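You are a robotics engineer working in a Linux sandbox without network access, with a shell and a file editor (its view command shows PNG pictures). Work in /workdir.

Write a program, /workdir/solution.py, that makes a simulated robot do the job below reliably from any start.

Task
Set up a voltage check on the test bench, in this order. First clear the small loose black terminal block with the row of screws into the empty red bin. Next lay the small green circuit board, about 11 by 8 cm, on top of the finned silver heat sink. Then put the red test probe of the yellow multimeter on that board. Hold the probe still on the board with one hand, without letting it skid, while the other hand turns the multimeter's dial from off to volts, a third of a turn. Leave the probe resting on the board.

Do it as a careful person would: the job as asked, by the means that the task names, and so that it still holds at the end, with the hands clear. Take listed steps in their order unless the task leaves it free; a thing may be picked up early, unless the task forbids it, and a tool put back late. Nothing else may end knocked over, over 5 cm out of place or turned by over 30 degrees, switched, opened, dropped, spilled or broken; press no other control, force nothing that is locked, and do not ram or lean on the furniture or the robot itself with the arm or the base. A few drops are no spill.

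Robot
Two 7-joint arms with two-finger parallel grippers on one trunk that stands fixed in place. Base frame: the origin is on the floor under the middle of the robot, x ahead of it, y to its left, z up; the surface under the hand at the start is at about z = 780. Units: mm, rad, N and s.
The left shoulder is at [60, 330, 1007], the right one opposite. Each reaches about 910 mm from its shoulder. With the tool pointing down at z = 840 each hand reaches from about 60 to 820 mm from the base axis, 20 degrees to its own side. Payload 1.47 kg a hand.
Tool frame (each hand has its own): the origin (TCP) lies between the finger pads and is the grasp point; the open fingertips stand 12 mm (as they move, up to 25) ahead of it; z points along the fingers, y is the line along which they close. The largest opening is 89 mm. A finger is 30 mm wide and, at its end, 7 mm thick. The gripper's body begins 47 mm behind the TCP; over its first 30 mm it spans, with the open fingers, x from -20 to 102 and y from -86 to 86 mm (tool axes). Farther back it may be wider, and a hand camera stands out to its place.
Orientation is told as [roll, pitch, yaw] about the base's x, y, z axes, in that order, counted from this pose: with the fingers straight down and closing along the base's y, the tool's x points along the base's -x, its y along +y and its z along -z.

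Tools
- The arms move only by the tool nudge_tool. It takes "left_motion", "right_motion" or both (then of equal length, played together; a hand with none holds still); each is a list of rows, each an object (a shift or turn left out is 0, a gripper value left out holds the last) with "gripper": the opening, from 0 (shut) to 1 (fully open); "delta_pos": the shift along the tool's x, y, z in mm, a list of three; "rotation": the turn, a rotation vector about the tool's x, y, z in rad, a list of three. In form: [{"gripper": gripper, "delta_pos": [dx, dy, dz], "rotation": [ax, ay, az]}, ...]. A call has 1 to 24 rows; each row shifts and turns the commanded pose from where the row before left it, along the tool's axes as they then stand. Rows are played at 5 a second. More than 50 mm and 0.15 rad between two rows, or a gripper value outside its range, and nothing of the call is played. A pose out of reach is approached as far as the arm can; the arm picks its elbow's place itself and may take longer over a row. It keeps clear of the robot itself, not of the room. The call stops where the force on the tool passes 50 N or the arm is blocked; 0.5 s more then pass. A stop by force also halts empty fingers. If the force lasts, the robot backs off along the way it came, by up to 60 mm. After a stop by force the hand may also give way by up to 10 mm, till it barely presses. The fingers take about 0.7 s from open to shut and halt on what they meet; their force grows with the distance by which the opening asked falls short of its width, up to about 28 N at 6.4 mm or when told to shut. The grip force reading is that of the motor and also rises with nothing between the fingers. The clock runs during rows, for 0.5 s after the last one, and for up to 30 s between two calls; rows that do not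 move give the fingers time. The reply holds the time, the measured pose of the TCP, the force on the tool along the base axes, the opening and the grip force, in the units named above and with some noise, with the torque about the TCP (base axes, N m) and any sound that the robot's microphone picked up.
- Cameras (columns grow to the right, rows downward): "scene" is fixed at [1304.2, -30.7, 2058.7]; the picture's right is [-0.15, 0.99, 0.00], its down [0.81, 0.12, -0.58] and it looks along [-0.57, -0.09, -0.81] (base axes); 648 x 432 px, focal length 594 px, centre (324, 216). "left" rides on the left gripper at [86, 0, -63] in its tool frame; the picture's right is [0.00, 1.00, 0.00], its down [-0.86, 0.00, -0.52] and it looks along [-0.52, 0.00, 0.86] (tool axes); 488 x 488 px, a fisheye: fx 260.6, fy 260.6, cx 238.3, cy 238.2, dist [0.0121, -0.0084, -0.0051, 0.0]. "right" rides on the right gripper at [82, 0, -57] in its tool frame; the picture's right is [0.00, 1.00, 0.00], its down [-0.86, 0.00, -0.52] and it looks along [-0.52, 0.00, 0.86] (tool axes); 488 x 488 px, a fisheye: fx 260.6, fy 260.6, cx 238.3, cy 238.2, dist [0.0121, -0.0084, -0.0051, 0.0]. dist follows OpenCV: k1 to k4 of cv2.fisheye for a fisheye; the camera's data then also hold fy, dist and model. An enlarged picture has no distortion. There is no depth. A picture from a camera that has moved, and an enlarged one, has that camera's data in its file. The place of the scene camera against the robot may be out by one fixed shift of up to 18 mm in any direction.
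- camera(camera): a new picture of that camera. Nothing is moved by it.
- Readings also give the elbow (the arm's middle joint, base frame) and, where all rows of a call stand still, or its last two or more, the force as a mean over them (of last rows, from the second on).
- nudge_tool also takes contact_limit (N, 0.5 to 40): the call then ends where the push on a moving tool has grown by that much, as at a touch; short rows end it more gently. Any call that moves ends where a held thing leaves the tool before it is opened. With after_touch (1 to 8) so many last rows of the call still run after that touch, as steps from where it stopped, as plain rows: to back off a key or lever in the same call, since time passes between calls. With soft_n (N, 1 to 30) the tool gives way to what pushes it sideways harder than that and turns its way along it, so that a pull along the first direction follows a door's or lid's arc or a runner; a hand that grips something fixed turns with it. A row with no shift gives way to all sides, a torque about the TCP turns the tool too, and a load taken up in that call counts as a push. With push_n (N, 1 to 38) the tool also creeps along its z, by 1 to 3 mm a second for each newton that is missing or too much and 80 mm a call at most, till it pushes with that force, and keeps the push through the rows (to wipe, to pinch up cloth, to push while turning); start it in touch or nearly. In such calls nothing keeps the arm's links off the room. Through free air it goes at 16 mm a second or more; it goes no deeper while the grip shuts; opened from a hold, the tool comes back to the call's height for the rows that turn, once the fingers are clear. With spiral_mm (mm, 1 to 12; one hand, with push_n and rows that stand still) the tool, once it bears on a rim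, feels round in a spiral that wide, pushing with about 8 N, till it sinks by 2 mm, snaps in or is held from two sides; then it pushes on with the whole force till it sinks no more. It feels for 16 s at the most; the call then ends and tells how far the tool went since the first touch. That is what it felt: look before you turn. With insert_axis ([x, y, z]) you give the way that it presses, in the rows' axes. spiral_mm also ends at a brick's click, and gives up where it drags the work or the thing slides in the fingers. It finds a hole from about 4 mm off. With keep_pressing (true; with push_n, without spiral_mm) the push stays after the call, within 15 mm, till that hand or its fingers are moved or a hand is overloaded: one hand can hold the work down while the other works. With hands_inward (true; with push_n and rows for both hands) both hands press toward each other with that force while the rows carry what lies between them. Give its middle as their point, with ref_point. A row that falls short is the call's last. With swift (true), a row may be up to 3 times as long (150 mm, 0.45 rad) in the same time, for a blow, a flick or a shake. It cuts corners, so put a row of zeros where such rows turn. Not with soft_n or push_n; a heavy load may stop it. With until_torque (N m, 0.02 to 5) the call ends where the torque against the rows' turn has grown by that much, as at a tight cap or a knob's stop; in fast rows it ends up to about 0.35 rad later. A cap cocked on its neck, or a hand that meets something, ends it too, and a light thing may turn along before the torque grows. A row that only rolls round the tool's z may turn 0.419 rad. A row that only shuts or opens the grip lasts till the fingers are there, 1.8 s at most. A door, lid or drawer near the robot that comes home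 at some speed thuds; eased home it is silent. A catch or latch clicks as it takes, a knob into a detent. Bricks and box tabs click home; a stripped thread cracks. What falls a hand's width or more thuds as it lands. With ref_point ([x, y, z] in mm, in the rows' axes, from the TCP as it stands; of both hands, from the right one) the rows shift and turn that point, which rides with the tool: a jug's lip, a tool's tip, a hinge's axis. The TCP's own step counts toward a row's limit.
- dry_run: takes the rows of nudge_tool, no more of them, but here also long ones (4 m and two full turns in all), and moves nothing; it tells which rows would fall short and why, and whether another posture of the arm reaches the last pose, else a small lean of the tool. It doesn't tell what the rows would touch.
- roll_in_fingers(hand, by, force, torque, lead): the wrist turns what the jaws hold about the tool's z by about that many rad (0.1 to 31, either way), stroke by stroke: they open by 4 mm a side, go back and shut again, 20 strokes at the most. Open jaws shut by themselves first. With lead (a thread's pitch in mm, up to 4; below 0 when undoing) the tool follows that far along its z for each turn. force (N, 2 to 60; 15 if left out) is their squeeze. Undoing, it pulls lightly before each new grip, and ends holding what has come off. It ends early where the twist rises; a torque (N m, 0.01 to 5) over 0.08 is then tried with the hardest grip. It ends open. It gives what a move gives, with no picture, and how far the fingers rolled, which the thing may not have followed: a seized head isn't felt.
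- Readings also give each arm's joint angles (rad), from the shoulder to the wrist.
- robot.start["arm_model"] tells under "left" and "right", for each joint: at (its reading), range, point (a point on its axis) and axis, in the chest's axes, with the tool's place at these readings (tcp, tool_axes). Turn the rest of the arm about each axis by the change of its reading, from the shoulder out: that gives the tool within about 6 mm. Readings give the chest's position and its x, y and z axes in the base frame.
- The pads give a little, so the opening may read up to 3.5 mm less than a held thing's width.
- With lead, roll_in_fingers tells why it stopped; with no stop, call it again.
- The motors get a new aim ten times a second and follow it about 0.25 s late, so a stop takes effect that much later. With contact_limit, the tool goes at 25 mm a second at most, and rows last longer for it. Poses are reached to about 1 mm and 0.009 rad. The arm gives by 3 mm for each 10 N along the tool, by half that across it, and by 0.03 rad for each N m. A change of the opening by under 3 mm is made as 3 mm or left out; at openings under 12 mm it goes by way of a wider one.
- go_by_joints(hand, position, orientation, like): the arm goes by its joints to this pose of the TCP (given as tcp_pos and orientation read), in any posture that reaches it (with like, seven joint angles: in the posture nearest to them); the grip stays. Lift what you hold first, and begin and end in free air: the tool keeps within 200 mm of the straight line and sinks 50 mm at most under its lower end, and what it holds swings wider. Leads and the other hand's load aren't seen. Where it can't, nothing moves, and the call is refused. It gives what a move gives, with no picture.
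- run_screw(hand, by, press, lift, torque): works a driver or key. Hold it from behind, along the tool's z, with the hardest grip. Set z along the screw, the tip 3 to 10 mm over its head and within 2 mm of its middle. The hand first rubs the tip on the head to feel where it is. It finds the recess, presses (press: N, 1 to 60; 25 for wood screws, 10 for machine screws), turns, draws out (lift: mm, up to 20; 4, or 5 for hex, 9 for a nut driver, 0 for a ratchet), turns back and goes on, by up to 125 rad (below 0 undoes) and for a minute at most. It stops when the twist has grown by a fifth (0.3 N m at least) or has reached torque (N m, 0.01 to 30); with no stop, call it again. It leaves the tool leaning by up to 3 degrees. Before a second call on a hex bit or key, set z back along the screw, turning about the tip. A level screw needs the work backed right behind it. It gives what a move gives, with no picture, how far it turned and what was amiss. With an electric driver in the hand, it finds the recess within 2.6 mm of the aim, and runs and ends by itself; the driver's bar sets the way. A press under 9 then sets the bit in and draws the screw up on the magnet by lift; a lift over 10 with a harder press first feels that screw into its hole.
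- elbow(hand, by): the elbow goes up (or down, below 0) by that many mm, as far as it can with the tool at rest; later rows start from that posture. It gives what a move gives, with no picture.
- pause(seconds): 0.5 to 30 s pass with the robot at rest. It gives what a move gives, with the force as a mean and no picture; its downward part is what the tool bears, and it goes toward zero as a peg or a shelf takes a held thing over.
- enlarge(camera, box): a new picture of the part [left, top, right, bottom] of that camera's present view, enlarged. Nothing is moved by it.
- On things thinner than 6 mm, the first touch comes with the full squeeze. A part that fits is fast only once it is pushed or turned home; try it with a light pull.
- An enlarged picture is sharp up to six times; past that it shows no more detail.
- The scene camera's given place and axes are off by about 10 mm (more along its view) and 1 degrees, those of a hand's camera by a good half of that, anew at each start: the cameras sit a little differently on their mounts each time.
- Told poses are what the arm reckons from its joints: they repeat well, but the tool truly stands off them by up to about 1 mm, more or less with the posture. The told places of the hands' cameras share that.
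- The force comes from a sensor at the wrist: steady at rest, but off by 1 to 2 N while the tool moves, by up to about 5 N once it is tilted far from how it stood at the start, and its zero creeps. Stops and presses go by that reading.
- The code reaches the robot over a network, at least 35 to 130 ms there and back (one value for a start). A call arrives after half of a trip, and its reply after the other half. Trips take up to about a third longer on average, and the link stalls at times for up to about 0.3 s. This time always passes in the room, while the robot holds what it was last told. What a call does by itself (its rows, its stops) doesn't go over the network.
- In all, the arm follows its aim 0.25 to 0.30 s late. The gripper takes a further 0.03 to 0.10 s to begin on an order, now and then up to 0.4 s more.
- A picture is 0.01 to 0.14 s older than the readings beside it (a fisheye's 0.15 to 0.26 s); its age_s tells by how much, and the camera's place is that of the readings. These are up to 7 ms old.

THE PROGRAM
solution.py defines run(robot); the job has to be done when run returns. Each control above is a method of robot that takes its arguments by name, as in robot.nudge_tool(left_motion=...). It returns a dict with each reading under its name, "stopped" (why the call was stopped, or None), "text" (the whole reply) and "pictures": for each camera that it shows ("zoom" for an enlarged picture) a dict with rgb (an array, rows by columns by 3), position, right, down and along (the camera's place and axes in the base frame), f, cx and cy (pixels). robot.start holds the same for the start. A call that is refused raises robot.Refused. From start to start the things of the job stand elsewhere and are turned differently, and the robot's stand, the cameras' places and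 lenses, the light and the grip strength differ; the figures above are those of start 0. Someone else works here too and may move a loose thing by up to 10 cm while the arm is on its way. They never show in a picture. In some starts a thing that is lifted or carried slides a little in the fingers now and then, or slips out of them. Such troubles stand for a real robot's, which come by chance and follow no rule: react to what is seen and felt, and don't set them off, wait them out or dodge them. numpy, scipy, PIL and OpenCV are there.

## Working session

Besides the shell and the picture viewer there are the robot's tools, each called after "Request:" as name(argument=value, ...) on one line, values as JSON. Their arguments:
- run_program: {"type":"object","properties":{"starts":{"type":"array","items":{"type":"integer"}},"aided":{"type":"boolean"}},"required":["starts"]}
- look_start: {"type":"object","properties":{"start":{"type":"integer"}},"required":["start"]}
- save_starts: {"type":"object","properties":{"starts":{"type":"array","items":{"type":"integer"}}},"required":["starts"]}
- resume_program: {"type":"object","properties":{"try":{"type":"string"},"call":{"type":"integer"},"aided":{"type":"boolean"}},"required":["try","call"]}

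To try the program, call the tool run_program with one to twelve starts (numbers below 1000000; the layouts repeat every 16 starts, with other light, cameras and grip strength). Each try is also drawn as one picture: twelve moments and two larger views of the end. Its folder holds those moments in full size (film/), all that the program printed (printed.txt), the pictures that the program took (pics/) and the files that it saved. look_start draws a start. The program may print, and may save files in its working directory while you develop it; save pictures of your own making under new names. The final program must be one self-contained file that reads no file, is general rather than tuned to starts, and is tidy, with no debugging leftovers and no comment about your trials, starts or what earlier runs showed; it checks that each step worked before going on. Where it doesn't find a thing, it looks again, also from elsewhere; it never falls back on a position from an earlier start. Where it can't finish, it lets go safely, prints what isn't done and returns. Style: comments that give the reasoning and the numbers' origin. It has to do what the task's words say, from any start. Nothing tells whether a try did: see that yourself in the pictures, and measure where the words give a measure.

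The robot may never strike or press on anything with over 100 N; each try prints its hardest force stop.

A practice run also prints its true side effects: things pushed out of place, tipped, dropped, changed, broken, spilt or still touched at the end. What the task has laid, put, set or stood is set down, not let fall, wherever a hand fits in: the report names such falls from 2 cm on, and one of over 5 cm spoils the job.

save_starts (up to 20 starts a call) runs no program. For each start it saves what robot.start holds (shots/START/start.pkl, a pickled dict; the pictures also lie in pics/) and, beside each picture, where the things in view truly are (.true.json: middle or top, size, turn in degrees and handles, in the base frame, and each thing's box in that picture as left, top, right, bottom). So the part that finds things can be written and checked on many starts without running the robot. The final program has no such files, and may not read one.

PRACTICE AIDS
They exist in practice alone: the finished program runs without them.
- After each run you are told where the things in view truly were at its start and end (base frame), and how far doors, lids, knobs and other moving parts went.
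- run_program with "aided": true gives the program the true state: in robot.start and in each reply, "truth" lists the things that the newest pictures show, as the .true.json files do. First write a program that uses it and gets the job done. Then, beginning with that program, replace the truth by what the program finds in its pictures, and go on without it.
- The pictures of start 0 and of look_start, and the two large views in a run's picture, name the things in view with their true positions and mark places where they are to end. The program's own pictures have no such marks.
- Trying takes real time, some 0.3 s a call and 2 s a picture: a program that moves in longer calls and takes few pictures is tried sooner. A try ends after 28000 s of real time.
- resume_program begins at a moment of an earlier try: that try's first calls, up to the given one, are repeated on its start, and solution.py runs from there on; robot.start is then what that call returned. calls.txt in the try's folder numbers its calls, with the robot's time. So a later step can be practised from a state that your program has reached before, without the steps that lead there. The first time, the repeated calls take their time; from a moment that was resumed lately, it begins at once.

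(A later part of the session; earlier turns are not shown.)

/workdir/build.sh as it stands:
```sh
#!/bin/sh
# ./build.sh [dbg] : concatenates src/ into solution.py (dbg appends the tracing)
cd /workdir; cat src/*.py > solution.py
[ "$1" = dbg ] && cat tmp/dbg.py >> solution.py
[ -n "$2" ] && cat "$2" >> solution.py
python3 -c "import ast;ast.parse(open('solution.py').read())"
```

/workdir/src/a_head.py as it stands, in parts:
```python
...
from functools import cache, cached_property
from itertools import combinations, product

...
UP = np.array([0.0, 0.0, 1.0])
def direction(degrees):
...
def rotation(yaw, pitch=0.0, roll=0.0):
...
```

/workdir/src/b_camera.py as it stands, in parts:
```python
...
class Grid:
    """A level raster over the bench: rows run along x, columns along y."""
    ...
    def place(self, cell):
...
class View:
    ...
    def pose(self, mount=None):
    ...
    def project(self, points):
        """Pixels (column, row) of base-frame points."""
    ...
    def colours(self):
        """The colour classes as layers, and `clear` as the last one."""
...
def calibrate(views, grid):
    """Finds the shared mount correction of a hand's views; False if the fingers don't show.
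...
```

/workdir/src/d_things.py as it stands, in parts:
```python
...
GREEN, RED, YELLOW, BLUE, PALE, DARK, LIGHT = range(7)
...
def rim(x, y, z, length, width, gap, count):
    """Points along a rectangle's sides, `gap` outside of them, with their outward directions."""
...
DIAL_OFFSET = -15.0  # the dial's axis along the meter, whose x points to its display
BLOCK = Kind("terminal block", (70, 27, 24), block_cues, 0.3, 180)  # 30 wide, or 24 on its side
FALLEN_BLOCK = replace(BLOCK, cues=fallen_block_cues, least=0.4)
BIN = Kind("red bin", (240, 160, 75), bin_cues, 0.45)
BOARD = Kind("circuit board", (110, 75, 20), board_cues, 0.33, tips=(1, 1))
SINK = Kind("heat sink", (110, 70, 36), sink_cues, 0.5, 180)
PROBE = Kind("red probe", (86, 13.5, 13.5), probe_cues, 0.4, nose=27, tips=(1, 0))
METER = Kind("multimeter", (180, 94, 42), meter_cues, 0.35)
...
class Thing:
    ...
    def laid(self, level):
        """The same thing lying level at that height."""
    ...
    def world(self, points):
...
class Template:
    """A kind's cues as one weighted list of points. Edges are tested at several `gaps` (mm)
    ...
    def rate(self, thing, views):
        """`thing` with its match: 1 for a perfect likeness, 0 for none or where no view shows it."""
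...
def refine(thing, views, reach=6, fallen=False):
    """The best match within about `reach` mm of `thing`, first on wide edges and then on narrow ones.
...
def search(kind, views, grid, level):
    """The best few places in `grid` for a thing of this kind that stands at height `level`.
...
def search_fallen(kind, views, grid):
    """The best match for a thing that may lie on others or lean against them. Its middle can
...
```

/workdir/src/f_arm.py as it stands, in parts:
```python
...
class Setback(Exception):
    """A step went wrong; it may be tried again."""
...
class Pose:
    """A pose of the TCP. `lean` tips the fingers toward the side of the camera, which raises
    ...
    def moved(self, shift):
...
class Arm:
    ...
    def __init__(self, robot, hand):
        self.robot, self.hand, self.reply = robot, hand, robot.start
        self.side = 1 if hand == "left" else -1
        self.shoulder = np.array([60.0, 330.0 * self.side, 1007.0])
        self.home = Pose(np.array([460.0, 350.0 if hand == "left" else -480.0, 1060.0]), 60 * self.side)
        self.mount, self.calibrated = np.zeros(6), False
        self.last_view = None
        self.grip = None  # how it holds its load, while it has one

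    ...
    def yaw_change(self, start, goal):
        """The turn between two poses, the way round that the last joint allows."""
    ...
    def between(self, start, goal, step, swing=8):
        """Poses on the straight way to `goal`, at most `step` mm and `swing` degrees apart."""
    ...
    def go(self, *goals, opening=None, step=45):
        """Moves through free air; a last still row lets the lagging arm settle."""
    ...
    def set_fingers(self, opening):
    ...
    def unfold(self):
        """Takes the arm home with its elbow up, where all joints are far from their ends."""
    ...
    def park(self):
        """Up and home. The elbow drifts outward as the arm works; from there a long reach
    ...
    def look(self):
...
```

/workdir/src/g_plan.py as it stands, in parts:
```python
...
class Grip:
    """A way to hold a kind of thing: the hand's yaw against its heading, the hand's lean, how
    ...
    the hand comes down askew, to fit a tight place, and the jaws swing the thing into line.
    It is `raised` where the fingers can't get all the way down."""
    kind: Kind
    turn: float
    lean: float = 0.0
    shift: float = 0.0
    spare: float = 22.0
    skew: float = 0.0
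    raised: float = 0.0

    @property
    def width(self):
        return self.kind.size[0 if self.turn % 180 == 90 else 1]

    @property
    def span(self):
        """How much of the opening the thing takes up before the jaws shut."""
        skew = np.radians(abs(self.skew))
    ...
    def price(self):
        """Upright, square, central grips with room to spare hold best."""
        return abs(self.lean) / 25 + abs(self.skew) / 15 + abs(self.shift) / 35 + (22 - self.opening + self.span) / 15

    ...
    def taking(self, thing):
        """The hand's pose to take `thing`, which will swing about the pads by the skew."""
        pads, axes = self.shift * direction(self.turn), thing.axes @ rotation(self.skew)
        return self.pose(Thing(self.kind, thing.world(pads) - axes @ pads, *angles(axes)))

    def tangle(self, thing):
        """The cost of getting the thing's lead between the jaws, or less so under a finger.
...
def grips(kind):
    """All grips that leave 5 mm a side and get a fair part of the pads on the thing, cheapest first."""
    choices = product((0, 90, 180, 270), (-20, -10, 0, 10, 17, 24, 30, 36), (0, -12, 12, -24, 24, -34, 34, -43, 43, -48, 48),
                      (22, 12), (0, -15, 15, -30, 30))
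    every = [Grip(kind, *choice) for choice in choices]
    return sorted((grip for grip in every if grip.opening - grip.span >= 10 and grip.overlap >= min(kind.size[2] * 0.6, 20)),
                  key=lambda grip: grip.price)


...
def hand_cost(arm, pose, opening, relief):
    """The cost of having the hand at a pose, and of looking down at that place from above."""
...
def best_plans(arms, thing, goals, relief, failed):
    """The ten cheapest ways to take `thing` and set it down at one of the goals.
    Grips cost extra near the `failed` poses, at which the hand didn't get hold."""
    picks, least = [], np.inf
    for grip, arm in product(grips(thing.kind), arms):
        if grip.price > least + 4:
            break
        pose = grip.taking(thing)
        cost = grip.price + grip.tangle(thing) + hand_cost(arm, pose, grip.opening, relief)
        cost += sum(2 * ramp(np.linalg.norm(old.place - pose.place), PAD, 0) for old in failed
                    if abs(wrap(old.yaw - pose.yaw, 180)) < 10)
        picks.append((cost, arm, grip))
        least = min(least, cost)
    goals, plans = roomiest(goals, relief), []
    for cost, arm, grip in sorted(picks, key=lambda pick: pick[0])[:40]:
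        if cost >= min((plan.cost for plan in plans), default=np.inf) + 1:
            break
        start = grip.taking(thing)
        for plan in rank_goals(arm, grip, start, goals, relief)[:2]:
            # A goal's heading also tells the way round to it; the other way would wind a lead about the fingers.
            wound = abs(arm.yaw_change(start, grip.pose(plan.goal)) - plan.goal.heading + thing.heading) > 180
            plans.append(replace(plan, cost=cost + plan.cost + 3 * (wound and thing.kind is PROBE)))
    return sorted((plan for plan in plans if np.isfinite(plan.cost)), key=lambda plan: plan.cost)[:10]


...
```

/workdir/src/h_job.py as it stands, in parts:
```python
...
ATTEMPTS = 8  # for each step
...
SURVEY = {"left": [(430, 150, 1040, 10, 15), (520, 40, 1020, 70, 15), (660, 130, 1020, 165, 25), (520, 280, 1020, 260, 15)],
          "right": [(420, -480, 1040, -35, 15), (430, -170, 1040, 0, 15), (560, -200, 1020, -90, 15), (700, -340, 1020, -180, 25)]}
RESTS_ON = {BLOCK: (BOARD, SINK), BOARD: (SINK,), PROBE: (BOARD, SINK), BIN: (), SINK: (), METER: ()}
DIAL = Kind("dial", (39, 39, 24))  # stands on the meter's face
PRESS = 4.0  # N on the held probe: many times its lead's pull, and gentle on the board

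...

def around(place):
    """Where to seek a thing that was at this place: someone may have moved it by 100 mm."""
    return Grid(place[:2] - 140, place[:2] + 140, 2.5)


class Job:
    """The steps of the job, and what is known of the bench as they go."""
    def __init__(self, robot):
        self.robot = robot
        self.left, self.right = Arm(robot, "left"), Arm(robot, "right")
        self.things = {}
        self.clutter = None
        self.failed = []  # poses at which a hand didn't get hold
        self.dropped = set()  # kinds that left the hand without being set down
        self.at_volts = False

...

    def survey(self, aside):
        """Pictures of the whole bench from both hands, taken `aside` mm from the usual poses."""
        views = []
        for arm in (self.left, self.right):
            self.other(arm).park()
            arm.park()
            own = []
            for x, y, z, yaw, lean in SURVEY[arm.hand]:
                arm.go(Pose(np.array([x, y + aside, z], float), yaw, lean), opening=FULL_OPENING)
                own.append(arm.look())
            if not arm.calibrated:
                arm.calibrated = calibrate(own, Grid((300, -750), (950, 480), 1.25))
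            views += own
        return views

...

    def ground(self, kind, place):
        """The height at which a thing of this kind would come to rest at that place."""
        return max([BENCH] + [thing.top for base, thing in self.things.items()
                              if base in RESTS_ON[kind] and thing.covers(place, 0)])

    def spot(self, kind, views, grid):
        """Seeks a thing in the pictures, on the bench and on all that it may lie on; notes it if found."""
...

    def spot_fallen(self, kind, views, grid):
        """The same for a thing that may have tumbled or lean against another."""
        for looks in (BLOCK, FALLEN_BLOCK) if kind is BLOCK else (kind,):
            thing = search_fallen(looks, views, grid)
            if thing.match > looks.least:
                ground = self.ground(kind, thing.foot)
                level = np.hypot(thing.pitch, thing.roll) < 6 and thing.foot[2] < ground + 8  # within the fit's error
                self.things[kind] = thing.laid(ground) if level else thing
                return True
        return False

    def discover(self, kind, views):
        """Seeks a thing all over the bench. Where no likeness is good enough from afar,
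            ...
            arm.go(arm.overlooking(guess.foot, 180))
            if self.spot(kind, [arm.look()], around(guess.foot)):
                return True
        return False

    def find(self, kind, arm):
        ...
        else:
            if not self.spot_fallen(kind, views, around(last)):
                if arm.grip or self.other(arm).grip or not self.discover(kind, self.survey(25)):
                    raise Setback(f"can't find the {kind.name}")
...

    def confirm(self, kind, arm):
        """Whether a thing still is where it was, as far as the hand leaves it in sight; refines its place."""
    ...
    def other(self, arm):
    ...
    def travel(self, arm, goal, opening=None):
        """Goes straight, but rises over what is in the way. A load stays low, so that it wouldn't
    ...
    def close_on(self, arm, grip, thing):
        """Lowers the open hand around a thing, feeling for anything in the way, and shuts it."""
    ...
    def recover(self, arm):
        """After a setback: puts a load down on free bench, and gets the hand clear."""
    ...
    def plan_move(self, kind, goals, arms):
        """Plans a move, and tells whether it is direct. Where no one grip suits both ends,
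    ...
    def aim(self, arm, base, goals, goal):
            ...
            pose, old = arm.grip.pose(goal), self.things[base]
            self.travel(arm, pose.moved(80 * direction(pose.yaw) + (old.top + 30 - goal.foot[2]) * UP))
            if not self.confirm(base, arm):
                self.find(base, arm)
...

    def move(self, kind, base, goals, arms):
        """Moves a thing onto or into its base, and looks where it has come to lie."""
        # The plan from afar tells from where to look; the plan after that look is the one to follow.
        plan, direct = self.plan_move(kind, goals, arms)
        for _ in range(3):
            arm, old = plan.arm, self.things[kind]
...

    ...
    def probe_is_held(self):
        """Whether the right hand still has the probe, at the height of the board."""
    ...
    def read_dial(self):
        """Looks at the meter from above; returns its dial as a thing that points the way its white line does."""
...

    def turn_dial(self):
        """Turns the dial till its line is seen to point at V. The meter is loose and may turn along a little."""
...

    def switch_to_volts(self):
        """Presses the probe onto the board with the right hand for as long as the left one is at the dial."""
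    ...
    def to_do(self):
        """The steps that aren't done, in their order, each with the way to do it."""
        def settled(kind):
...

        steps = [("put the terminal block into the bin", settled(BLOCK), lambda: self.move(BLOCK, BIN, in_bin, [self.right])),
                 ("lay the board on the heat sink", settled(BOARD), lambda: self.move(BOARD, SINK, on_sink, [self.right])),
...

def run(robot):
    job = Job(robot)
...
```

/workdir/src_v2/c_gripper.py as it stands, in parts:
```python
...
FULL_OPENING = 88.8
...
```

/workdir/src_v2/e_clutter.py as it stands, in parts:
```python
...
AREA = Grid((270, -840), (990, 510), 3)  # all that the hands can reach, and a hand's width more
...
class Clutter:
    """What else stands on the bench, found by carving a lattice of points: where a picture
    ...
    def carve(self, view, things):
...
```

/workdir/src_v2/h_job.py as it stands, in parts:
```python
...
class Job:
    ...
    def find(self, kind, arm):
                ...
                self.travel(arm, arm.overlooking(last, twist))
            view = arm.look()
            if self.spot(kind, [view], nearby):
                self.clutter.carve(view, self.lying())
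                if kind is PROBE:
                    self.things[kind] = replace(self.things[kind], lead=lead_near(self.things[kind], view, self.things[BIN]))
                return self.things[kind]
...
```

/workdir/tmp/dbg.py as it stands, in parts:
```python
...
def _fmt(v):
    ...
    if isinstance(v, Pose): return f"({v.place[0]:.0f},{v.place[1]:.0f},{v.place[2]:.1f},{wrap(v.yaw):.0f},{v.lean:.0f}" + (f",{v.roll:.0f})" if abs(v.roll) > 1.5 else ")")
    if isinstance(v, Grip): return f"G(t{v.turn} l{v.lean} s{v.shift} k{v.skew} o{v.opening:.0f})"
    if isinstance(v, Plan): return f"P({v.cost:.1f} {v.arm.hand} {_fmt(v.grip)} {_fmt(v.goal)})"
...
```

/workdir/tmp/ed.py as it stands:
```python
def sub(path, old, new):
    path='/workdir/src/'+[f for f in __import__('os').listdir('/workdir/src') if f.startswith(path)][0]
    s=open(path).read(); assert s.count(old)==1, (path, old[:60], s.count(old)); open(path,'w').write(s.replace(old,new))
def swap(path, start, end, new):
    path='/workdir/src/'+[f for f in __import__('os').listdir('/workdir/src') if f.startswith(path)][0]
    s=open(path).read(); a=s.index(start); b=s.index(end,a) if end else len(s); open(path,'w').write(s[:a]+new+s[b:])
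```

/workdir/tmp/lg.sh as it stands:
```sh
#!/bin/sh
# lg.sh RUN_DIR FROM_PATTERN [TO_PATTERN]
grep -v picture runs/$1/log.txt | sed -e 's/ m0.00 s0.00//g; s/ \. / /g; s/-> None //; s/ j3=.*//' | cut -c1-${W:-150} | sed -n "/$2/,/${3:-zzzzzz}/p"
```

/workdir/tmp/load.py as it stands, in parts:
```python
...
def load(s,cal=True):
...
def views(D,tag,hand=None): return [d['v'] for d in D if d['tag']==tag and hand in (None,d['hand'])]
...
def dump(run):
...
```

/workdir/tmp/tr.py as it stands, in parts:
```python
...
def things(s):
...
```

```bash
cd /workdir && sed -i 's/cut -c1-${W:-150}/cut -c1-${W:-170}/' tmp/lg.sh; for r in 114 116 125; do echo == $r; tmp/lg.sh 017_start$r get_bear | grep "DROP\|fallen\|!!\|feel.*True\|STOP" | sed 's/ F\[.*//; s/ s[01].[0-9]*)/)/' | uniq -f 2 | cut -c8-130 | head -42; done
```

```text
== 114
#32 DROP at block(533,-295,877,109 p0 r0)
#48 fallen block(423,-239,800,15 m0.24) TRUE [424, -236, 792] 14 cpu 2
#48 fallen block*(423,-242,790,27 m0.18) TRUE [424, -236, 792] 14 cpu 1
#84 fallen block(423,-237,782,16 m0.30) TRUE [424, -236, 792] 14 cpu 2
#93 DROP at block(526,-473,874,-43 p0 r0)
#109 fallen block(523,-557,785,117 m0.37) TRUE [521, -558, 795] 116 cpu 2
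#121 fallen block(522,-556,786,117 m0.32) TRUE [521, -558, 795] 116 cpu 2
#137 fallen block(521,-556,785,116 m0.32) TRUE [521, -558, 795] 116 cpu 2
#149 feel [(528,-378,804.6,120,-0) 2] -> True right at (529,-378,813.4,120,0) o24.0
#164 DROP at board(505,-68,837,-42 p-0 r0)
#181 fallen board(489,-70,805,-44 p-16 r11 m0.83) TRUE [486, -68, 815] -43 cpu 4
#194 fallen board(488,-70,805,-44 p-16 r11 m0.85) TRUE [486, -68, 815] -43 cpu 5
#203 DROP at board(585,-42,836,-81 p-0 r0)
#220 fallen board(608,-27,801,-76 p0 r-33 m0.71) TRUE [616, -24, 807] -75 cpu 5
#220 plan_move [board [right]] !! no hand reaches the circuit board
== 116
#32 DROP at block(607,-455,874,-13 p-0 r0)
#48 fallen block(690,-359,776,69 m0.67) TRUE [688, -360, 792] 69 cpu 2
#61 fallen block(689,-360,780,69 m0.66) TRUE [688, -360, 792] 69 cpu 2
#69 DROP at block(656,-575,876,100 p0 r0)
#86 fallen block(703,-577,779,66 m0.71) TRUE [704, -578, 792] 66 cpu 2
#98 fallen block(704,-577,779,66 m0.75) TRUE [704, -578, 792] 66 cpu 2
#109 feel [(544,-539,800.8,116,10) 2] -> True right at (544,-540,808.5,116,10) o70.3
#124 DROP at board(513,-231,836,-78 p-0 r0)
#141 fallen board(544,-232,779,-85 p1 r-1 m0.96) TRUE [544, -233, 790] -84 cpu 5
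#154 fallen board(545,-232,779,-84 p0 r-0 m0.95) TRUE [544, -233, 790] -84 cpu 5
#163 DROP at board(457,-287,836,-23 p0 r-0)
#180 fallen board(482,-326,779,7 p3 r-4 m0.88) TRUE [482, -324, 790] 7 cpu 5
#192 fallen board(482,-326,779,7 p3 r-4 m0.85) TRUE [482, -324, 790] 7 cpu 4
#200 DROP at board(490,-261,836,-39 p0 r-0)
#216 fallen board(521,-288,798,-49 p20 r-1 m0.93) TRUE [524, -291, 808] -48 cpu 4
#228 fallen board(521,-289,797,-49 p21 r-4 m0.91) TRUE [524, -291, 808] -48 cpu 5
#240 feel [(441,-221,829.1,-48,-0) 2] -> True right at (442,-221,838.0,-47,-0) o75.6
#256 DROP at probe(468,-298,856,-34 p-1 r-0)
#272 fallen probe(450,-334,781,-34 p2 r0 m0.85) TRUE [461, -341, 787] -34 cpu 4
#284 fallen probe(450,-334,780,-34 p3 r0 m0.86) TRUE [461, -341, 787] -34 cpu 3
#292 DROP at probe(486,-172,856,-66 p-0 r-0)
#308 fallen probe(489,-132,782,-22 p-1 r0 m0.85) TRUE [501, -137, 787] -22 cpu 4
#320 fallen probe(489,-132,781,-22 p1 r0 m0.85) TRUE [501, -137, 787] -22 cpu 4
#331 feel [(438,-214,855.8,114,-0) 2] -> True right at (439,-214,863.9,114,-0) o12.8
== 125
#32 DROP at block(552,-545,875,30 p0 r0)
#48 fallen block(668,-714,777,-15 m0.53) TRUE [665, -714, 792] 165 cpu 2
#60 fallen block(666,-714,780,165 m0.70) TRUE [665, -714, 792] 165 cpu 2
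#68 DROP at block(555,-370,873,109 p0 r-0)
#84 fallen block(600,-384,781,158 m0.44) TRUE [600, -383, 792] 158 cpu 2
#96 fallen block(601,-383,782,158 m0.42) TRUE [600, -383, 792] 158 cpu 2
#107 feel [(472,-473,800.8,139,10) 2] -> True right at (473,-473,809.3,139,10) o69.9
#122 DROP at board(461,-223,836,-116 p-0 r-0)
#138 fallen board(488,-247,779,-127 p0 r-1 m0.95) TRUE [487, -248, 790] -126 cpu 5
#150 fallen board(488,-247,778,-126 p-1 r1 m0.92) TRUE [487, -248, 790] -126 cpu 5
#158 DROP at board(463,-190,836,-136 p0 r0)
#174 fallen board(500,-222,780,-103 p1 r-2 m0.92) TRUE [499, -223, 790] -102 cpu 5
#186 fallen board(500,-222,779,-103 p-0 r1 m0.93) TRUE [499, -223, 790] -102 cpu 5
#194 DROP at board(494,-121,835,-133 p0 r-0)
#210 fallen board(511,-113,801,-138 p-22 r-0 m0.90) TRUE [513, -111, 811] -137 cpu 4
#222 fallen board(511,-113,800,-138 p-22 r-2 m0.88) TRUE [513, -111, 811] -137 cpu 5
#233 feel [(427,-169,829.1,-112,-0) 2] -> True right at (427,-169,837.8,-112,0) o75.2
#248 DROP at probe(470,-179,856,-27 p0 r0)
#264 fallen probe(474,-144,836,-14 p5 r0 m0.80) TRUE [523, -13, 787] -71 cpu 3
#276 fallen probe(474,-143,837,-14 p6 r0 m0.83) TRUE [523, -13, 787] -71 cpu 3
#284 DROP at probe(480,-174,856,-39 p0 r-0)
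#301 fallen probe(486,-140,835,-8 p13 r0 m0.84) TRUE [523, -13, 787] -71 cpu 4
#313 fallen probe(486,-140,836,-8 p16 r0 m0.84) TRUE [523, -13, 787] -71 cpu 3
#324 feel [(425,-162,855.8,112,-0) 2] -> True right at (424,-162,867.1,112,-0) o13.7
```

```bash
cd /workdir/tmp && cat > f3.py <<'EOF'
from load import *
for s in (16,19,24,28,30):
    D,M,T=load(s); vs=views(D,'survey')
    print(s,T['terminal block']['centre'][:2],[(t.foot.round().astype(int).tolist(),round(t.match,2)) for lv in (780,808,836) for t in search(FALLEN_BLOCK,vs,AREA,lv)[:2]])
for r in (114,116,125):
    for d in dump(f'017_start{r}'):
        if d['call']=='fallen' and d['kind'] is BLOCK:
            g=Grid(d['grid']-60,d['grid']+340,2.5)
            a,b=search_fallen(BLOCK,d['vs'],g),search_fallen(FALLEN_BLOCK,d['vs'],g)
            print(r,d['T']['terminal block']['centre'],*[(t.foot.round().astype(int).tolist(),round(t.heading),round(t.match,2)) for t in (a,b)],[round(Template(BLOCK,[3]).rate(a,[v]).match,2) for v in d['vs']])
EOF
python3 f3.py
```

```text
16 [778.0, -232.0] [([777, -229, 780], 0.58), ([924, -404, 780], 0.24), ([676, 476, 808], 0.17), ([548, 154, 808], 0.11), ([585, 404, 836], 0.32), ([874, 352, 836], 0.21)]
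19 [779.0, -365.0] [([780, -363, 780], 0.67), ([962, 225, 780], 0.31), ([935, 215, 808], 0.23), ([543, 208, 808], 0.17), ([782, -360, 836], 0.48), ([601, 444, 836], 0.23)]
24 [770.0, -223.0] [([968, -374, 780], 0.24), ([913, 452, 780], 0.21), ([544, 60, 808], 0.09), ([674, 502, 808], 0.05), ([789, 444, 836], 0.31), ([873, 388, 836], 0.24)]
28 [692.0, -430.0] [([693, -428, 780], 0.86), ([953, 170, 780], 0.35), ([694, -418, 808], 0.5), ([676, 476, 808], 0.15), ([696, -409, 836], 0.4), ([583, 403, 836], 0.39)]
30 [487.0, -185.0] [([971, -328, 780], 0.19), ([904, 487, 780], 0.1), ([534, 258, 808], 0.12), ([883, 453, 808], 0.11), ([594, 484, 836], 0.14), ([744, 482, 836], 0.12)]
114 [424.0, -236.0, 792.0] ([423, -239, 800], 15, 0.24) ([440, -213, 796], 101, 0.27) [0.08, 0.14, 0.18, 0.22, 0.16]
114 [424.0, -236.0, 792.0] ([423, -239, 800], 15, 0.24) ([440, -213, 796], 101, 0.27) [0.08, 0.14, 0.18, 0.22, 0.16]
114 [424.0, -236.0, 792.0] ([423, -237, 782], 16, 0.3) ([422, -237, 785], 14, 0.58) [0.27, 0.32, 0.32, 0.35, 0.3]
114 [521.0, -558.0, 795.0] ([523, -557, 785], 117, 0.37) ([521, -558, 785], 117, 0.62) [0.42, 0.36, 0.38, 0.24, 0.33]
114 [521.0, -558.0, 795.0] ([522, -556, 786], 117, 0.32) ([520, -557, 785], 116, 0.54) [0.3, 0.36, 0.39, 0.32, 0.3]
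114 [521.0, -558.0, 795.0] ([521, -556, 785], 116, 0.32) ([520, -557, 784], 116, 0.54) [0.3, 0.37, 0.39, 0.32, 0.26]
116 [688.0, -360.0, 792.0] ([690, -359, 776], 69, 0.67) ([689, -360, 777], 70, 0.67) [0.67, 0.67, 0.61, 0.81, 0.57]
116 [688.0, -360.0, 792.0] ([689, -360, 780], 69, 0.66) ([690, -359, 782], 69, 0.63) [0.6, 0.67, 0.77, 0.68, 0.72]
116 [704.0, -578.0, 792.0] ([703, -577, 779], 66, 0.71) ([701, -575, 799], 65, 0.57) [0.66, 0.73, 0.76, 0.79, 0.75]
116 [704.0, -578.0, 792.0] ([704, -577, 779], 66, 0.75) ([704, -578, 780], 67, 0.71) [0.7, 0.74, 0.79, 0.79, 0.83]
125 [665.0, -714.0, 792.0] ([668, -714, 777], 165, 0.53) ([668, -714, 781], 165, 0.69) [0.24, 0.48, 0.53, 0.43, 0.61]
125 [665.0, -714.0, 792.0] ([666, -714, 780], 165, 0.7) ([666, -715, 780], 166, 0.58) [0.68, 0.71, 0.73, 0.67, 0.77]
125 [600.0, -383.0, 792.0] ([600, -384, 781], 158, 0.44) ([601, -384, 784], 158, 0.84) [0.41, 0.49, 0.49, 0.46, 0.44]
125 [600.0, -383.0, 792.0] ([601, -383, 782], 158, 0.42) ([601, -383, 784], 158, 0.89) [0.38, 0.46, 0.45, 0.42, 0.47]
```

```bash
cd /workdir && cd tmp && cat > v11.py <<'EOF'
from load import *
L=[d for d in dump('017_start114') if d['call']=='fallen' and d['kind'] is BLOCK]
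rows=[]
for d in (L[0],):
    for v in d['vs'][:4]:
        c=v.project(np.array(d['T']['terminal block']['centre'],float)).round().astype(int)
        ims=[v.rgb[...,::-1]]+[np.dstack([v.colours[...,k]*255]*3).astype(np.uint8) for k in (DARK,YELLOW)]
        rows.append(np.vstack([cv2.resize(cv2.copyMakeBorder(i,60,60,60,60,0)[c[1]:c[1]+120,c[0]:c[0]+120],None,fx=2,fy=2) for i in ims]))
for s in (16,24):
    D,M,T=load(s); p=np.array(T['terminal block']['centre'],float); v=min(views(D,'survey'),key=lambda v:np.linalg.norm(v.pose()[0]-p))
    c=v.project(p).round().astype(int)
    ims=[v.rgb[...,::-1]]+[np.dstack([v.colours[...,k]*255]*3).astype(np.uint8) for k in (DARK,YELLOW)]
    rows.append(np.vstack([cv2.resize(cv2.copyMakeBorder(i,60,60,60,60,0)[c[1]:c[1]+120,c[0]:c[0]+120],None,fx=2,fy=2) for i in ims]))
cv2.imwrite('m.png',np.hstack(rows))
EOF
python3 v11.py
```

```text
(no output)
```

View /workdir/tmp/m.png

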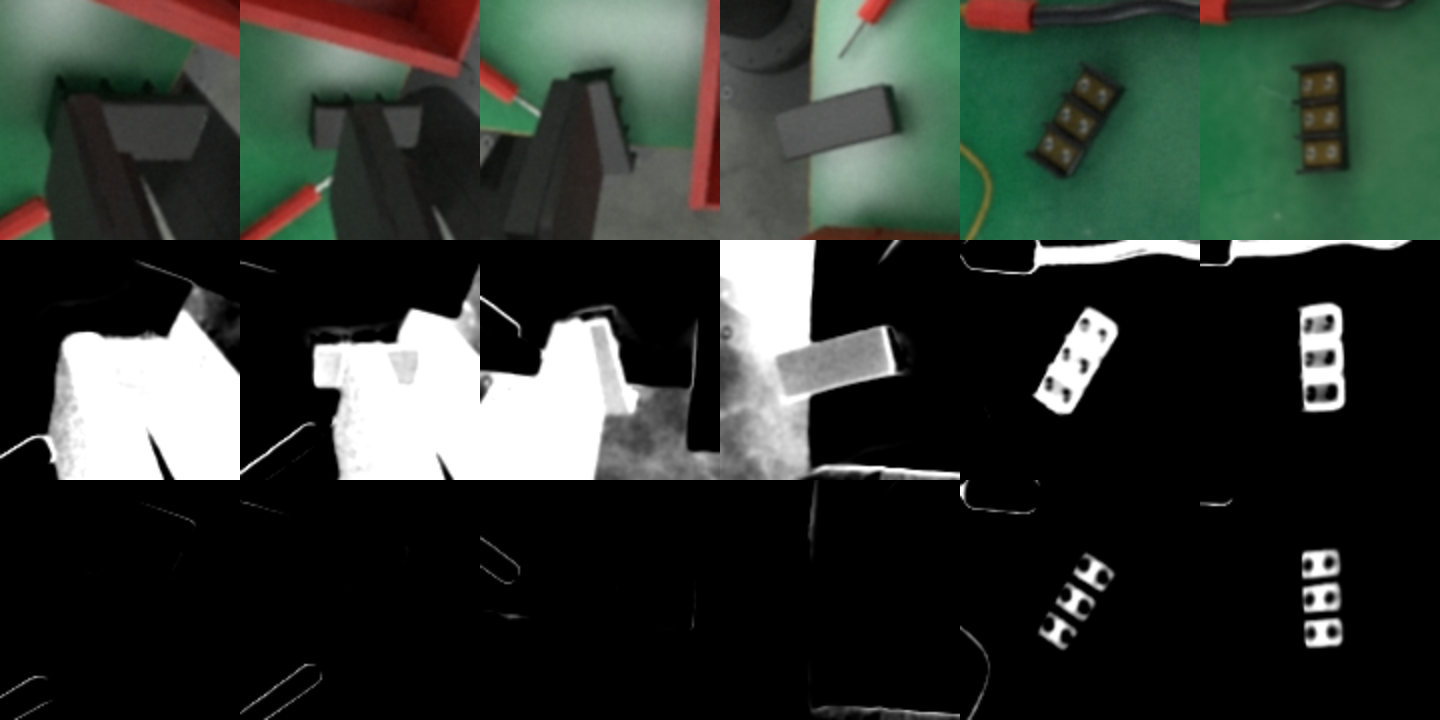

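```bash
cd /workdir/tmp && cat > ed3.py <<'EOF'
from ed import *
sub('d', "cues=fallen_block_cues, least=0.4)", "cues=fallen_block_cues, least=0.42)")
sub('g', """    It is `raised` where the fingers can't get all the way down.\"\"\"""",
 """    With `slack` it follows a leaning thing's roll only part way, to keep the wrist in reach.
    It is `raised` where the fingers can't get all the way down.\"\"\"""")
sub('g', "    raised: float = 0.0\n", "    slack: float = 0.0\n    raised: float = 0.0\n")
sub('g', "return abs(self.lean) / 25 + abs(self.skew) / 15 + abs(self.shift) / 35 + (22 - self.opening + self.span) / 15",
 "return (abs(self.lean) / 25 + abs(self.skew) / 15 + self.slack / 10 + abs(self.shift) / 35\n                + (22 - self.opening + self.span) / 15)")
sub('g', """        pads, axes = self.shift * direction(self.turn), thing.axes @ rotation(self.skew)
""", """        pads = self.shift * direction(self.turn) + self.kind.size[2] / 2 * UP
        axes = thing.axes @ rotation(self.skew, 0, -np.clip(thing.roll, -self.slack, self.slack))
""")
sub('g', "(22, 12), (0, -15, 15, -30, 30))", "(22, 12), (0, -15, 15, -30, 30), {0, 15 * kind.tips[1]})")
sub('g', "        cost = grip.price + grip.tangle(thing) + hand_cost(arm, pose, grip.opening, relief)\n",
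 "        cost = arm.price + grip.price + grip.tangle(thing) + hand_cost(arm, pose, grip.opening, relief)\n")
sub('f', "        self.shoulder = ", "        self.price = 1.0 if hand == \"left\" else 0.0  # the right hand is on the side of the bin and the sink\n        self.shoulder = ")
sub('h', '''def around(place):
    """Where to seek a thing that was at this place: someone may have moved it by 100 mm."""
    return Grid(place[:2] - 140, place[:2] + 140, 2.5)
''', '''def around(place, radius=140):
    """Where to seek a thing that was at this place: someone may have moved it by 100 mm."""
    return Grid(place[:2] - radius, place[:2] + radius, 2.5)
''')
sub('h', '''    def spot_fallen(self, kind, views, grid):
        """The same for a thing that may have tumbled or lean against another."""
        for looks in (BLOCK, FALLEN_BLOCK) if kind is BLOCK else (kind,):
            thing = search_fallen(looks, views, grid)
''', '''    def spot_fallen(self, kind, views, place):
        """The same for a thing that fell at that place. It may lean, or have tumbled some way off the bin's rim."""
        for looks in (BLOCK, FALLEN_BLOCK) if kind is BLOCK else (kind,):
            thing = search_fallen(looks, views, around(place, 220))
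''')
sub('h', """            if self.spot(kind, [arm.look()], around(guess.foot)):
                return True
""", """            view = arm.look()
            if (self.spot(kind, [view], around(guess.foot))
                    or kind in self.dropped and self.spot_fallen(kind, views + [view], guess.foot)):
                return True
""")
sub('h', "if not self.spot_fallen(kind, views, around(last)):", "if not self.spot_fallen(kind, views, last):")
sub('h', '''    def move(self, kind, base, goals, arms):''', '''    def move(self, kind, base, goals):''')
sub('h', '''        plan, direct = self.plan_move(kind, goals, arms)
        for _ in range(3):''', '''        arms = [self.right, self.left]
        plan, direct = self.plan_move(kind, goals, arms)
        for _ in range(3):''')
swap('h', "    def turn_dial(self):", "    def switch_to_volts", '''    def dial_grip(self, dial, turn):
        """The knob is round, so any grip will do whose whole turn is clear and within the wrist's range."""
        arm, relief = self.left, self.relief()

        def cost(grip):
            start, end = grip.pose(dial), grip.pose(replace(dial, heading=dial.heading + turn))
            if abs(arm.yaw_change(start, end) - turn) > 1:
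                return np.inf
            return (max(hand_cost(arm, pose, grip.opening, relief) for pose in [start] + arm.between(start, end, 99, 20))
                    + abs(arm.yaw_change(arm.pose, start)) / 250)

        return min((Grip(DIAL, heading) for heading in range(0, 360, 15)), key=cost)

    def turn_dial(self):
        """Turns the dial from off till its line is seen to point at V, with the probe held all the while.
        A turn that was broken off begins again from off. The meter is loose and may turn along a little."""
        arm, from_off = self.left, False
        for _ in range(6):
            dial, angle = self.read_dial()
            from_off = from_off or abs(angle - OFF) < 20
            if not self.probe_is_held():
                raise Setback("the probe isn't held any more")
            if from_off and abs(angle) < 5:
                return
            turn = (0 if from_off else OFF - 5) - angle
            grip = self.dial_grip(dial, turn)
            self.travel(arm, grip.pose(dial).moved((DIAL.size[2] + 25) * UP), grip.opening)
            if not self.confirm(METER, arm):
                continue
            self.close_on(arm, grip, replace(dial, foot=self.things[METER].world((DIAL_OFFSET, 0, METER.size[2]))))
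            arm.grip = None  # the dial is no load to carry
            try:
                arm.go(replace(arm.pose, yaw=arm.pose.yaw + turn))
            finally:
                arm.set_fingers(grip.opening)
        raise Setback("the dial doesn't settle at V")

''')
sub('h', "PRESS = 4.0", "OFF = 120.0  # the dial's off mark lies a third of a turn anticlockwise from V\nPRESS = 4.0")
swap('h', "        steps = [(\"put the terminal", "def run(", '''        steps = [("find the things on the bench", self.clutter, self.get_bearings),
                 ("put the terminal block into the bin", settled(BLOCK), lambda: self.move(BLOCK, BIN, in_bin)),
                 ("lay the board on the heat sink", settled(BOARD), lambda: self.move(BOARD, SINK, on_sink)),
                 ("leave the red probe on the board", settled(PROBE), lambda: self.move(PROBE, BOARD, on_board)),
                 ("turn the dial to volts while the probe is held", self.at_volts, self.switch_to_volts)]
        return [(name, step) for name, done, step in steps if not done]

    def work(self):
        """Always tries the first step that isn't done, so what has come undone is done again."""
        tries = Counter()
        while self.to_do():
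            name, step = self.to_do()[0]
            tries[name] += 1
            if tries[name] > ATTEMPTS:
                raise Setback(f"{ATTEMPTS} tries didn't {name}")
            try:
                step()
            except (Setback, self.robot.Refused) as setback:
                print("Setback:", setback)
                for arm in (self.left, self.right):
                    self.recover(arm)


''')
swap('h', "    def survey(self, aside):", "    def ground(", '''    def survey(self):
        """Pictures of the whole bench from both hands. Each survey stands a little aside from the last."""
        views, aside = [], next(self.asides)
        for arm in (self.left, self.right):
            self.other(arm).park()
            arm.park()
            own = []
            for x, y, z, yaw, lean in SURVEY[arm.hand]:
                arm.go(Pose(np.array([x, y + aside, z], float), yaw, lean), opening=FULL_OPENING)
                own.append(arm.look())
            if not arm.calibrated:
                arm.calibrated = calibrate(own, Grid((300, -750), (950, 480), 1.25))
            views += own
        return views

    def get_bearings(self):
        """Calibrates the cameras, finds the job's things and maps what else is in the way."""
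        for arm in (self.left, self.right):
            arm.unfold()
        views = self.survey()
        if not (self.left.calibrated and self.right.calibrated):
            raise Setback("a hand's camera doesn't show its fingers clearly")
        missing = [kind.name for kind in RESTS_ON if kind not in self.things and not self.discover(kind, views)]
        if missing:
            raise Setback("can't find the " + ", ".join(missing))
        views += self.first_views
        self.clutter = Clutter(views)
        for view in views:
            self.clutter.carve(view, self.things.values())

''')
sub('h', "self.discover(kind, self.survey(25))", "self.discover(kind, self.survey())")
sub('h', """        self.things = {}
""", """        self.first_views = [arm.view(robot.start["pictures"][arm.hand]) for arm in (self.left, self.right)]
        self.asides = cycle((0, 50, -50, 25, -25))
        self.things = {}
""")
sub('a', "from itertools import combinations, product", "from itertools import combinations, cycle, product")
EOF
python3 ed3.py && cd .. && ./build.sh dbg && grep -n "220 \|#20[0-9]" runs/017_start114/log.txt | head -8; sed -n 200,222p runs/017_start114/calls.txt | cut -c1-100
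```

```text
135: 374.0 #200 feel [(482,-69,824.5,-43,-16,11) 4] -> False right at (482,-70,824.2,-43,-16,11) o88.8 F[-0.3  0.2  0. ] j3=0.4
136: 375.4 #201 set_fingers [0] -> None right at (482,-70,824.8,-44,-16,11) o75.6 F[-0.5  0.2  0.2] j3=0.4
137: 376.6 #202 lift [right] -> None 
138: 379.3 #203 DROP at board(585,-42,836,-81 p-0 r0 m0.00 s0.00)
139: 380.7 #204 set_fingers [88.8] -> None right at (585,-42,857.5,-81,-0) o88.8 F[ 0.2 -0.2  0.1] j3=0.4
140: 381.9 #205 set_fingers [88.8] -> None right at (585,-42,857.5,-81,-0) o88.8 F[0.1 0.1 0. ] j3=0.4
141: 384.3 #208 plan_move [board . [right]] -> [P(2.0 right G(t180 l0 s43 k0 o89) board(549,-98,816,-90 m0.00 s0.00)) True] 
146: 407.2 #220 picture 68 camera right
200 374.0 s nudge_tool
201 375.4 s nudge_tool
202 376.6 s nudge_tool
203 379.3 s nudge_tool
204 380.7 s nudge_tool
205 381.9 s nudge_tool
206 383.3 s nudge_tool
207 384.3 s nudge_tool
208 384.5 s dry_run
209 390.0 s nudge_tool
210 391.1 s nudge_tool
211 391.2 s camera
212 393.1 s nudge_tool
213 393.1 s camera
214 397.0 s nudge_tool
215 397.0 s camera
216 400.7 s nudge_tool
217 400.8 s camera
218 406.2 s nudge_tool
219 407.2 s nudge_tool
220 407.3 s camera
221 421.6 s nudge_tool
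222 422.5 s nudge_tool
```

```bash
cd /workdir && cat > tmp/x_resume.py <<'EOF'


# ---- practice harness: starts from a moment at which things have fallen
_init = Job.__init__
def _resumed(self, robot):
    robot.start["pictures"] = {h: robot.camera(camera=h)["pictures"][h] for h in ("left", "right")}
    _init(self, robot); self.dropped = {BLOCK, BOARD}
Job.__init__ = _resumed
EOF
./build.sh dbg tmp/x_resume.py
```

```text
(no output)
```

Request:
resume_program(try="017_start114", call=219, aided=true)

```text
start 114: the program ran to its end; ended at 699 s after 161 calls; force stops 0; side effects: none; picture: runs/018_start114/film.png
truly, at the start (base frame, mm): terminal block middle [782.0, -147.0, 792.0], turned 170.0 degrees; red reject bin top [529.0, -381.0, 784.0], turned 90.0 degrees; control board middle [670.0, -160.0, 790.0], turned 0.0 degrees; heat sink middle [550.0, -97.0, 798.0], turned 0.0 degrees; test probe middle [451.0, -150.0, 787.0], turned -123.0 degrees; multimeter dial middle [513.0, 321.0, 833.0], turned to 0.0 degrees (shut 0.0, open 240.0); load bank handwheel middle [590.0, 183.0, 828.0], turned to 0.0 degrees (shut 0.0, open 180.0); test probe middle [564.0, 24.0, 787.0], turned -85.0 degrees
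truly, at the end (base frame, mm): terminal block middle [531.0, -384.0, 799.0], turned 120.0 degrees; red reject bin top [530.0, -381.0, 784.0], turned 90.0 degrees; control board middle [551.0, -97.0, 826.0], turned -89.0 degrees; heat sink middle [550.0, -97.0, 798.0], turned 0.0 degrees; test probe middle [548.0, -100.0, 843.0], turned -53.0 degrees; multimeter dial middle [512.0, 320.0, 833.0], turned to 119.5 degrees (shut 0.0, open 240.0); multimeter middle [527.0, 323.0, 800.0], turned -78.0 degrees; parts bin middle [530.0, -381.0, 817.0], turned 90.0 degrees; bench breaker lever middle [700.0, 346.0, 877.0], turned to 60.0 degrees (shut 0.0, open 60.0); load bank handwheel middle [590.0, 183.0, 828.0], turned to 0.0 degrees (shut 0.0, open 180.0); probe lead middle [417.0, 218.0, 693.0]; test probe middle [564.0, 24.0, 787.0], turned -85.0 degrees
truly, parts that move: multimeter dial turns from 0 (shut) to 240 (open) degrees: 0 at the start, 0 to 119.5 on the way, 119.5 at the end; load bank handwheel turns from 0 (shut) to 180 (open) degrees: 0 at the start, 0 to 0 on the way, 0 at the end; bench breaker lever turns from 0 (shut) to 60 (open) degrees: 60 at the start, 60 to 60 on the way, 60 at the end; meter box power switch turns from 0 (shut) to 60 (open) degrees: 60 at the start, 60 to 60 on the way, 60 at the end; meter box range dial turns from 0 (shut) to 240 (open) degrees: 0 at the start, 0 to 0 on the way, 0 at the end
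Setback: the terminal block was moved
Done.
t=699 calls=161 pics=51 cpu=46
```

```bash
cd /workdir && sed -i 's/G(t{v.turn} l{v.lean} s{v.shift} k{v.skew} o{v.opening:.0f})/G(t{v.turn} l{v.lean} s{v.shift} k{v.skew}{" slack" * (v.slack > 0)} o{v.opening:.0f})/' tmp/dbg.py; tmp/lg.sh 018_start114 . 'plan_move .probe' | cut -c8-160
```

```text
#3 unfold [] left
#4 unfold [] right
#15 unfold [] left
#27 get_bearings [] block(530,-383,780,120 m0.33 s1.00) board(613,-27,780,-73 m0.68 s1.00) probe(457,-140,780,-122 m0.70 s1.00) bin(528,-386,780,-0 m0.83
#28 plan_move [block [right left]] -> [P(0.5 right G(t180 l10 s0 k0 o49) block(528,-386,784,90)) True] 
#39 fallen block(534,-383,792,120 m0.31 s1.00) TRUE [533, -384, 799] 120 cpu 2
#39 find [block right] -> block(534,-383,792,120 m0.31 s1.00) TRUE [533, -384, 799] 120
#40 plan_move [block [right]] -> [P(0.1 right G(t0 l0 s0 k0 o49) block(528,-386,784,120)) True] 
#42 confirm [block right] -> False block(529,-383,792,127 m0.25 s1.00)
#44 plan_move [block [right left]] -> [P(0.1 right G(t0 l0 s0 k0 o49) block(528,-386,784,120)) True] 
#55 fallen block(533,-384,791,120 m0.33 s1.00) TRUE [533, -384, 799] 120 cpu 2
#55 find [block right] -> block(533,-384,791,120 m0.33 s1.00) TRUE [533, -384, 799] 120
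#56 plan_move [block [right]] -> [P(0.1 right G(t0 l0 s0 k0 o49) block(528,-386,784,120)) True] 
#58 confirm [block right] -> True block(532,-383,791,119 m0.31 s1.00)
#60 feel [(532,-383,820.1,119,-0) 4] -> False right at (533,-383,819.5,119,-0) o48.8 F[0.  0.1 0. ]
#61 set_fingers [0] right at (533,-383,819.4,119,-0) o24.0 F[-0.3  0.4  0. ]
#62 lift [right] 
#64 confirm [bin right] -> True bin(529,-382,780,2 m0.57 s0.64)
#64 aim [right bin block(528,-386,784,120)] -> block(529,-382,784,120) 
#66 feel [(529,-382,804.6,120,-0) 2] -> True right at (530,-382,819.7,120,0) o24.0 F[-0.2  0.5  0.4]
#67 set_fingers [49] right at (530,-382,819.7,120,0) o48.8 F[-0.5  0.5  0.1]
#70 find [block right] -> block(526,-376,780,119 m0.43 s1.00) TRUE [531, -384, 799] 120
#71 plan_move [board [right left]] -> [P(2.1 right G(t180 l0 s43 k0 o89) board(550,-98,816,-89)) True] 
#82 fallen board(609,-27,801,-76 p-1 r-33 m0.77 s1.00) TRUE [616, -24, 807] -75 cpu 5
#82 find [board right] -> board(609,-27,801,-76 p-1 r-33 m0.77 s1.00) TRUE [616, -24, 807] -75
#85 plan_move [board [right left]] -> [P(4.7 left G(t180 l17 s12 k0 o89) board(550,-98,816,-89)) True] 
#96 fallen board(610,-25,800,-75 p-1 r-32 m0.79 s1.00) TRUE [616, -24, 807] -75 cpu 5
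#96 find [board left] -> board(610,-25,800,-75 p-1 r-32 m0.79 s1.00) TRUE [616, -24, 807] -75
#97 plan_move [board [left]] -> [P(4.5 left G(t180 l10 s24 k0 o89) board(550,-98,816,-89)) True] 
#99 confirm [board left] -> True board(611,-25,800,-75 p-1 r-32 m0.89 s1.00)
#101 feel [(613,3,820.6,108,11,17) 4] -> False left at (613,3,819.8,108,11,17) o88.8 F[ 0.4  0.4 -1.8]
#102 set_fingers [0] left at (613,4,821.6,108,11,17) o77.5 F[ 0.9 -0.3  0.9]
#103 lift [left] 
#105 confirm [sink left] -> True sink(551,-99,780,90 m0.33 s0.36)
#105 aim [left sink board(550,-98,816,-89)] -> board(550,-98,816,-89) 
#107 feel [(549,-72,831.4,91,10) 2] -> True left at (550,-72,849.2,91,10) o77.5 F[ 0.1  0.5 -0.9]
#108 set_fingers [88.8] left at (550,-72,849.2,91,10) o88.8 F[ 0.3  0.5 -1.4]
#111 find [board left] -> board(549,-99,816,-90 m0.94 s1.00) TRUE [549, -99, 826] -89
#113 plan_move [probe [right left]] -> [P(0.9 right G(t0 l0 s12 k0 o36) probe(546,-93,836,-55)) True] 
#115 find [probe right] -> probe(457,-142,780,-123 m0.85 s1.00) TRUE [451, -150, 787] -123
#116 plan_move [probe [right]] -> [P(0.9 right G(t0 l0 s12 k0 o36) probe(546,-93,836,-55)) True] 
#118 confirm [probe right] -> True probe(456,-142,780,-123 m0.83 s1.00)
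#120 feel [(449,-152,807.8,-123,-0) 4] -> False right at (449,-151,807.1,-123,-0) o35.5 F[-0.3  0.5  0.1]
#121 set_fingers [0] right at (449,-152,807.3,-123,-0) o12.8 F[-0.2  0.4  0.2]
#122 lift [right] 
#124 confirm [board right] -> True board(549,-100,816,-90 m0.89 s0.93)
#124 aim [right board probe(546,-93,836,-55)] -> probe(545,-94,836,-55) 
#126 feel [(552,-104,855.8,-55,-0) 2] -> True right at (552,-104,862.8,-55,0) o12.8 F[-0.3  0.4  0.6]
#127 set_fingers [36] right at (551,-104,863.3,-55,0) o36.0 F[-0.5  0.4  0.2]
#130 find [probe right] -> probe(543,-93,836,-55 m0.84 s1.00) TRUE [551, -101, 843] -55
#132 find [probe right] -> probe(544,-93,836,-56 m0.83 s1.00) TRUE [551, -101, 843] -55
#134 confirm [probe right] -> True probe(543,-93,836,-56 m0.80 s1.00)
#136 feel [(543,-93,863.8,-56,-0) 4] -> False right at (543,-93,863.9,-56,0) o36.0 F[ 0.   0.4 -0.1]
#137 set_fingers [0] right at (543,-93,863.7,-56,0) o13.2 F[0.  0.3 0. ]
#139 probe_is_held [] -> True 
#141 find [multimeter left] -> multimeter(527,325,780,13 m0.68 s1.00) TRUE [528, 324, 800] -78
#142 read_dial [] -> [dial(513,321,822,132) 119.9] 
#143 probe_is_held [] -> True 
#145 confirm [multimeter left] -> True multimeter(527,324,780,13 m0.60 s0.98)
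#147 feel [(513,321,849.9,177,-0) 4] -> False left at (513,321,849.5,178,0) o60.8 F[ 0.1  0.6 -0.9]
#148 set_fingers [0] left at (513,321,849.6,178,0) o37.9 F[-0.6  0.2  1.7]
#150 set_fingers [61] left at (513,321,849.6,58,0) o61.2 F[ 0.   0.8 -0.9]
#152 find [multimeter left] -> multimeter(526,324,780,12 m0.67 s1.00) TRUE [527, 323, 800] -78
#153 read_dial [] -> [dial(511,321,822,13) 0.5] 
#154 probe_is_held [] -> True 
#156 set_fingers [36] right at (542,-93,862.5,-56,0) o36.0 F[0.  0.6 0.4]
#159 find [probe right] -> probe(542,-93,836,-54 m0.83 s1.00) TRUE [548, -100, 843] -53
```

```bash
cd /workdir/tmp && cat > ed4.py <<'EOF'
from ed import *
swap('h', "        for looks in (BLOCK, FALLEN_BLOCK) if kind is BLOCK", "    def discover(", '''        found = [search_fallen(looks, views, around(place, 220)) for looks in (kind, FALLEN_BLOCK) if looks == kind]
        thing = max(found, key=lambda thing: thing.match / thing.kind.least)
        if thing.match <= thing.kind.least:
            return False
        ground = self.ground(kind, thing.foot)
        leans = np.hypot(thing.pitch, thing.roll) > 6 or thing.foot[2] > ground + 8  # less may be the fit's error
        self.things[kind] = thing if leans and any(kind.tips) else refine(thing.laid(ground), views)
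        return True

''')
sub('h', """            self.travel(arm, pose.moved(80 * direction(pose.yaw) + (old.top + 30 - goal.foot[2]) * UP))
""", """            # Best is the side away from the camera, but the load is never held out over the bench's edge.
            ways = [80 * direction(pose.yaw + turn) for turn in sorted(range(-120, 121, 15), key=abs)]
            short = next(way for way in ways if way[0] > min(0, self.clutter.front_edge + 70 - goal.foot[0]))
            self.travel(arm, pose.moved(short + (old.top + 30 - goal.foot[2]) * UP))
""")
EOF
python3 ed4.py && cd .. && sed -i 's/_DROPS = .*/_DROPS = {"terminal block": 1, "circuit board": 2, "red probe": 3}/' tmp/x_drop.py && ./build.sh dbg tmp/x_drop.py; grep -h "aim \[" runs/01[56]_*/log.txt | wc -l; cd tmp; python3 - <<'EOF'
import pickle,glob
for f in sorted(glob.glob('/workdir/runs/017*/dump.pkl')):
    L,V=pickle.load(open(f,'rb')); print(f[-18:-9],[d['edge'] for d in L if 'edge' in d][:1])
EOF
```

```text
56
_start114 [np.float32(399.0)]
_start116 [np.float32(354.0)]
_start125 [np.float32(354.0)]
```

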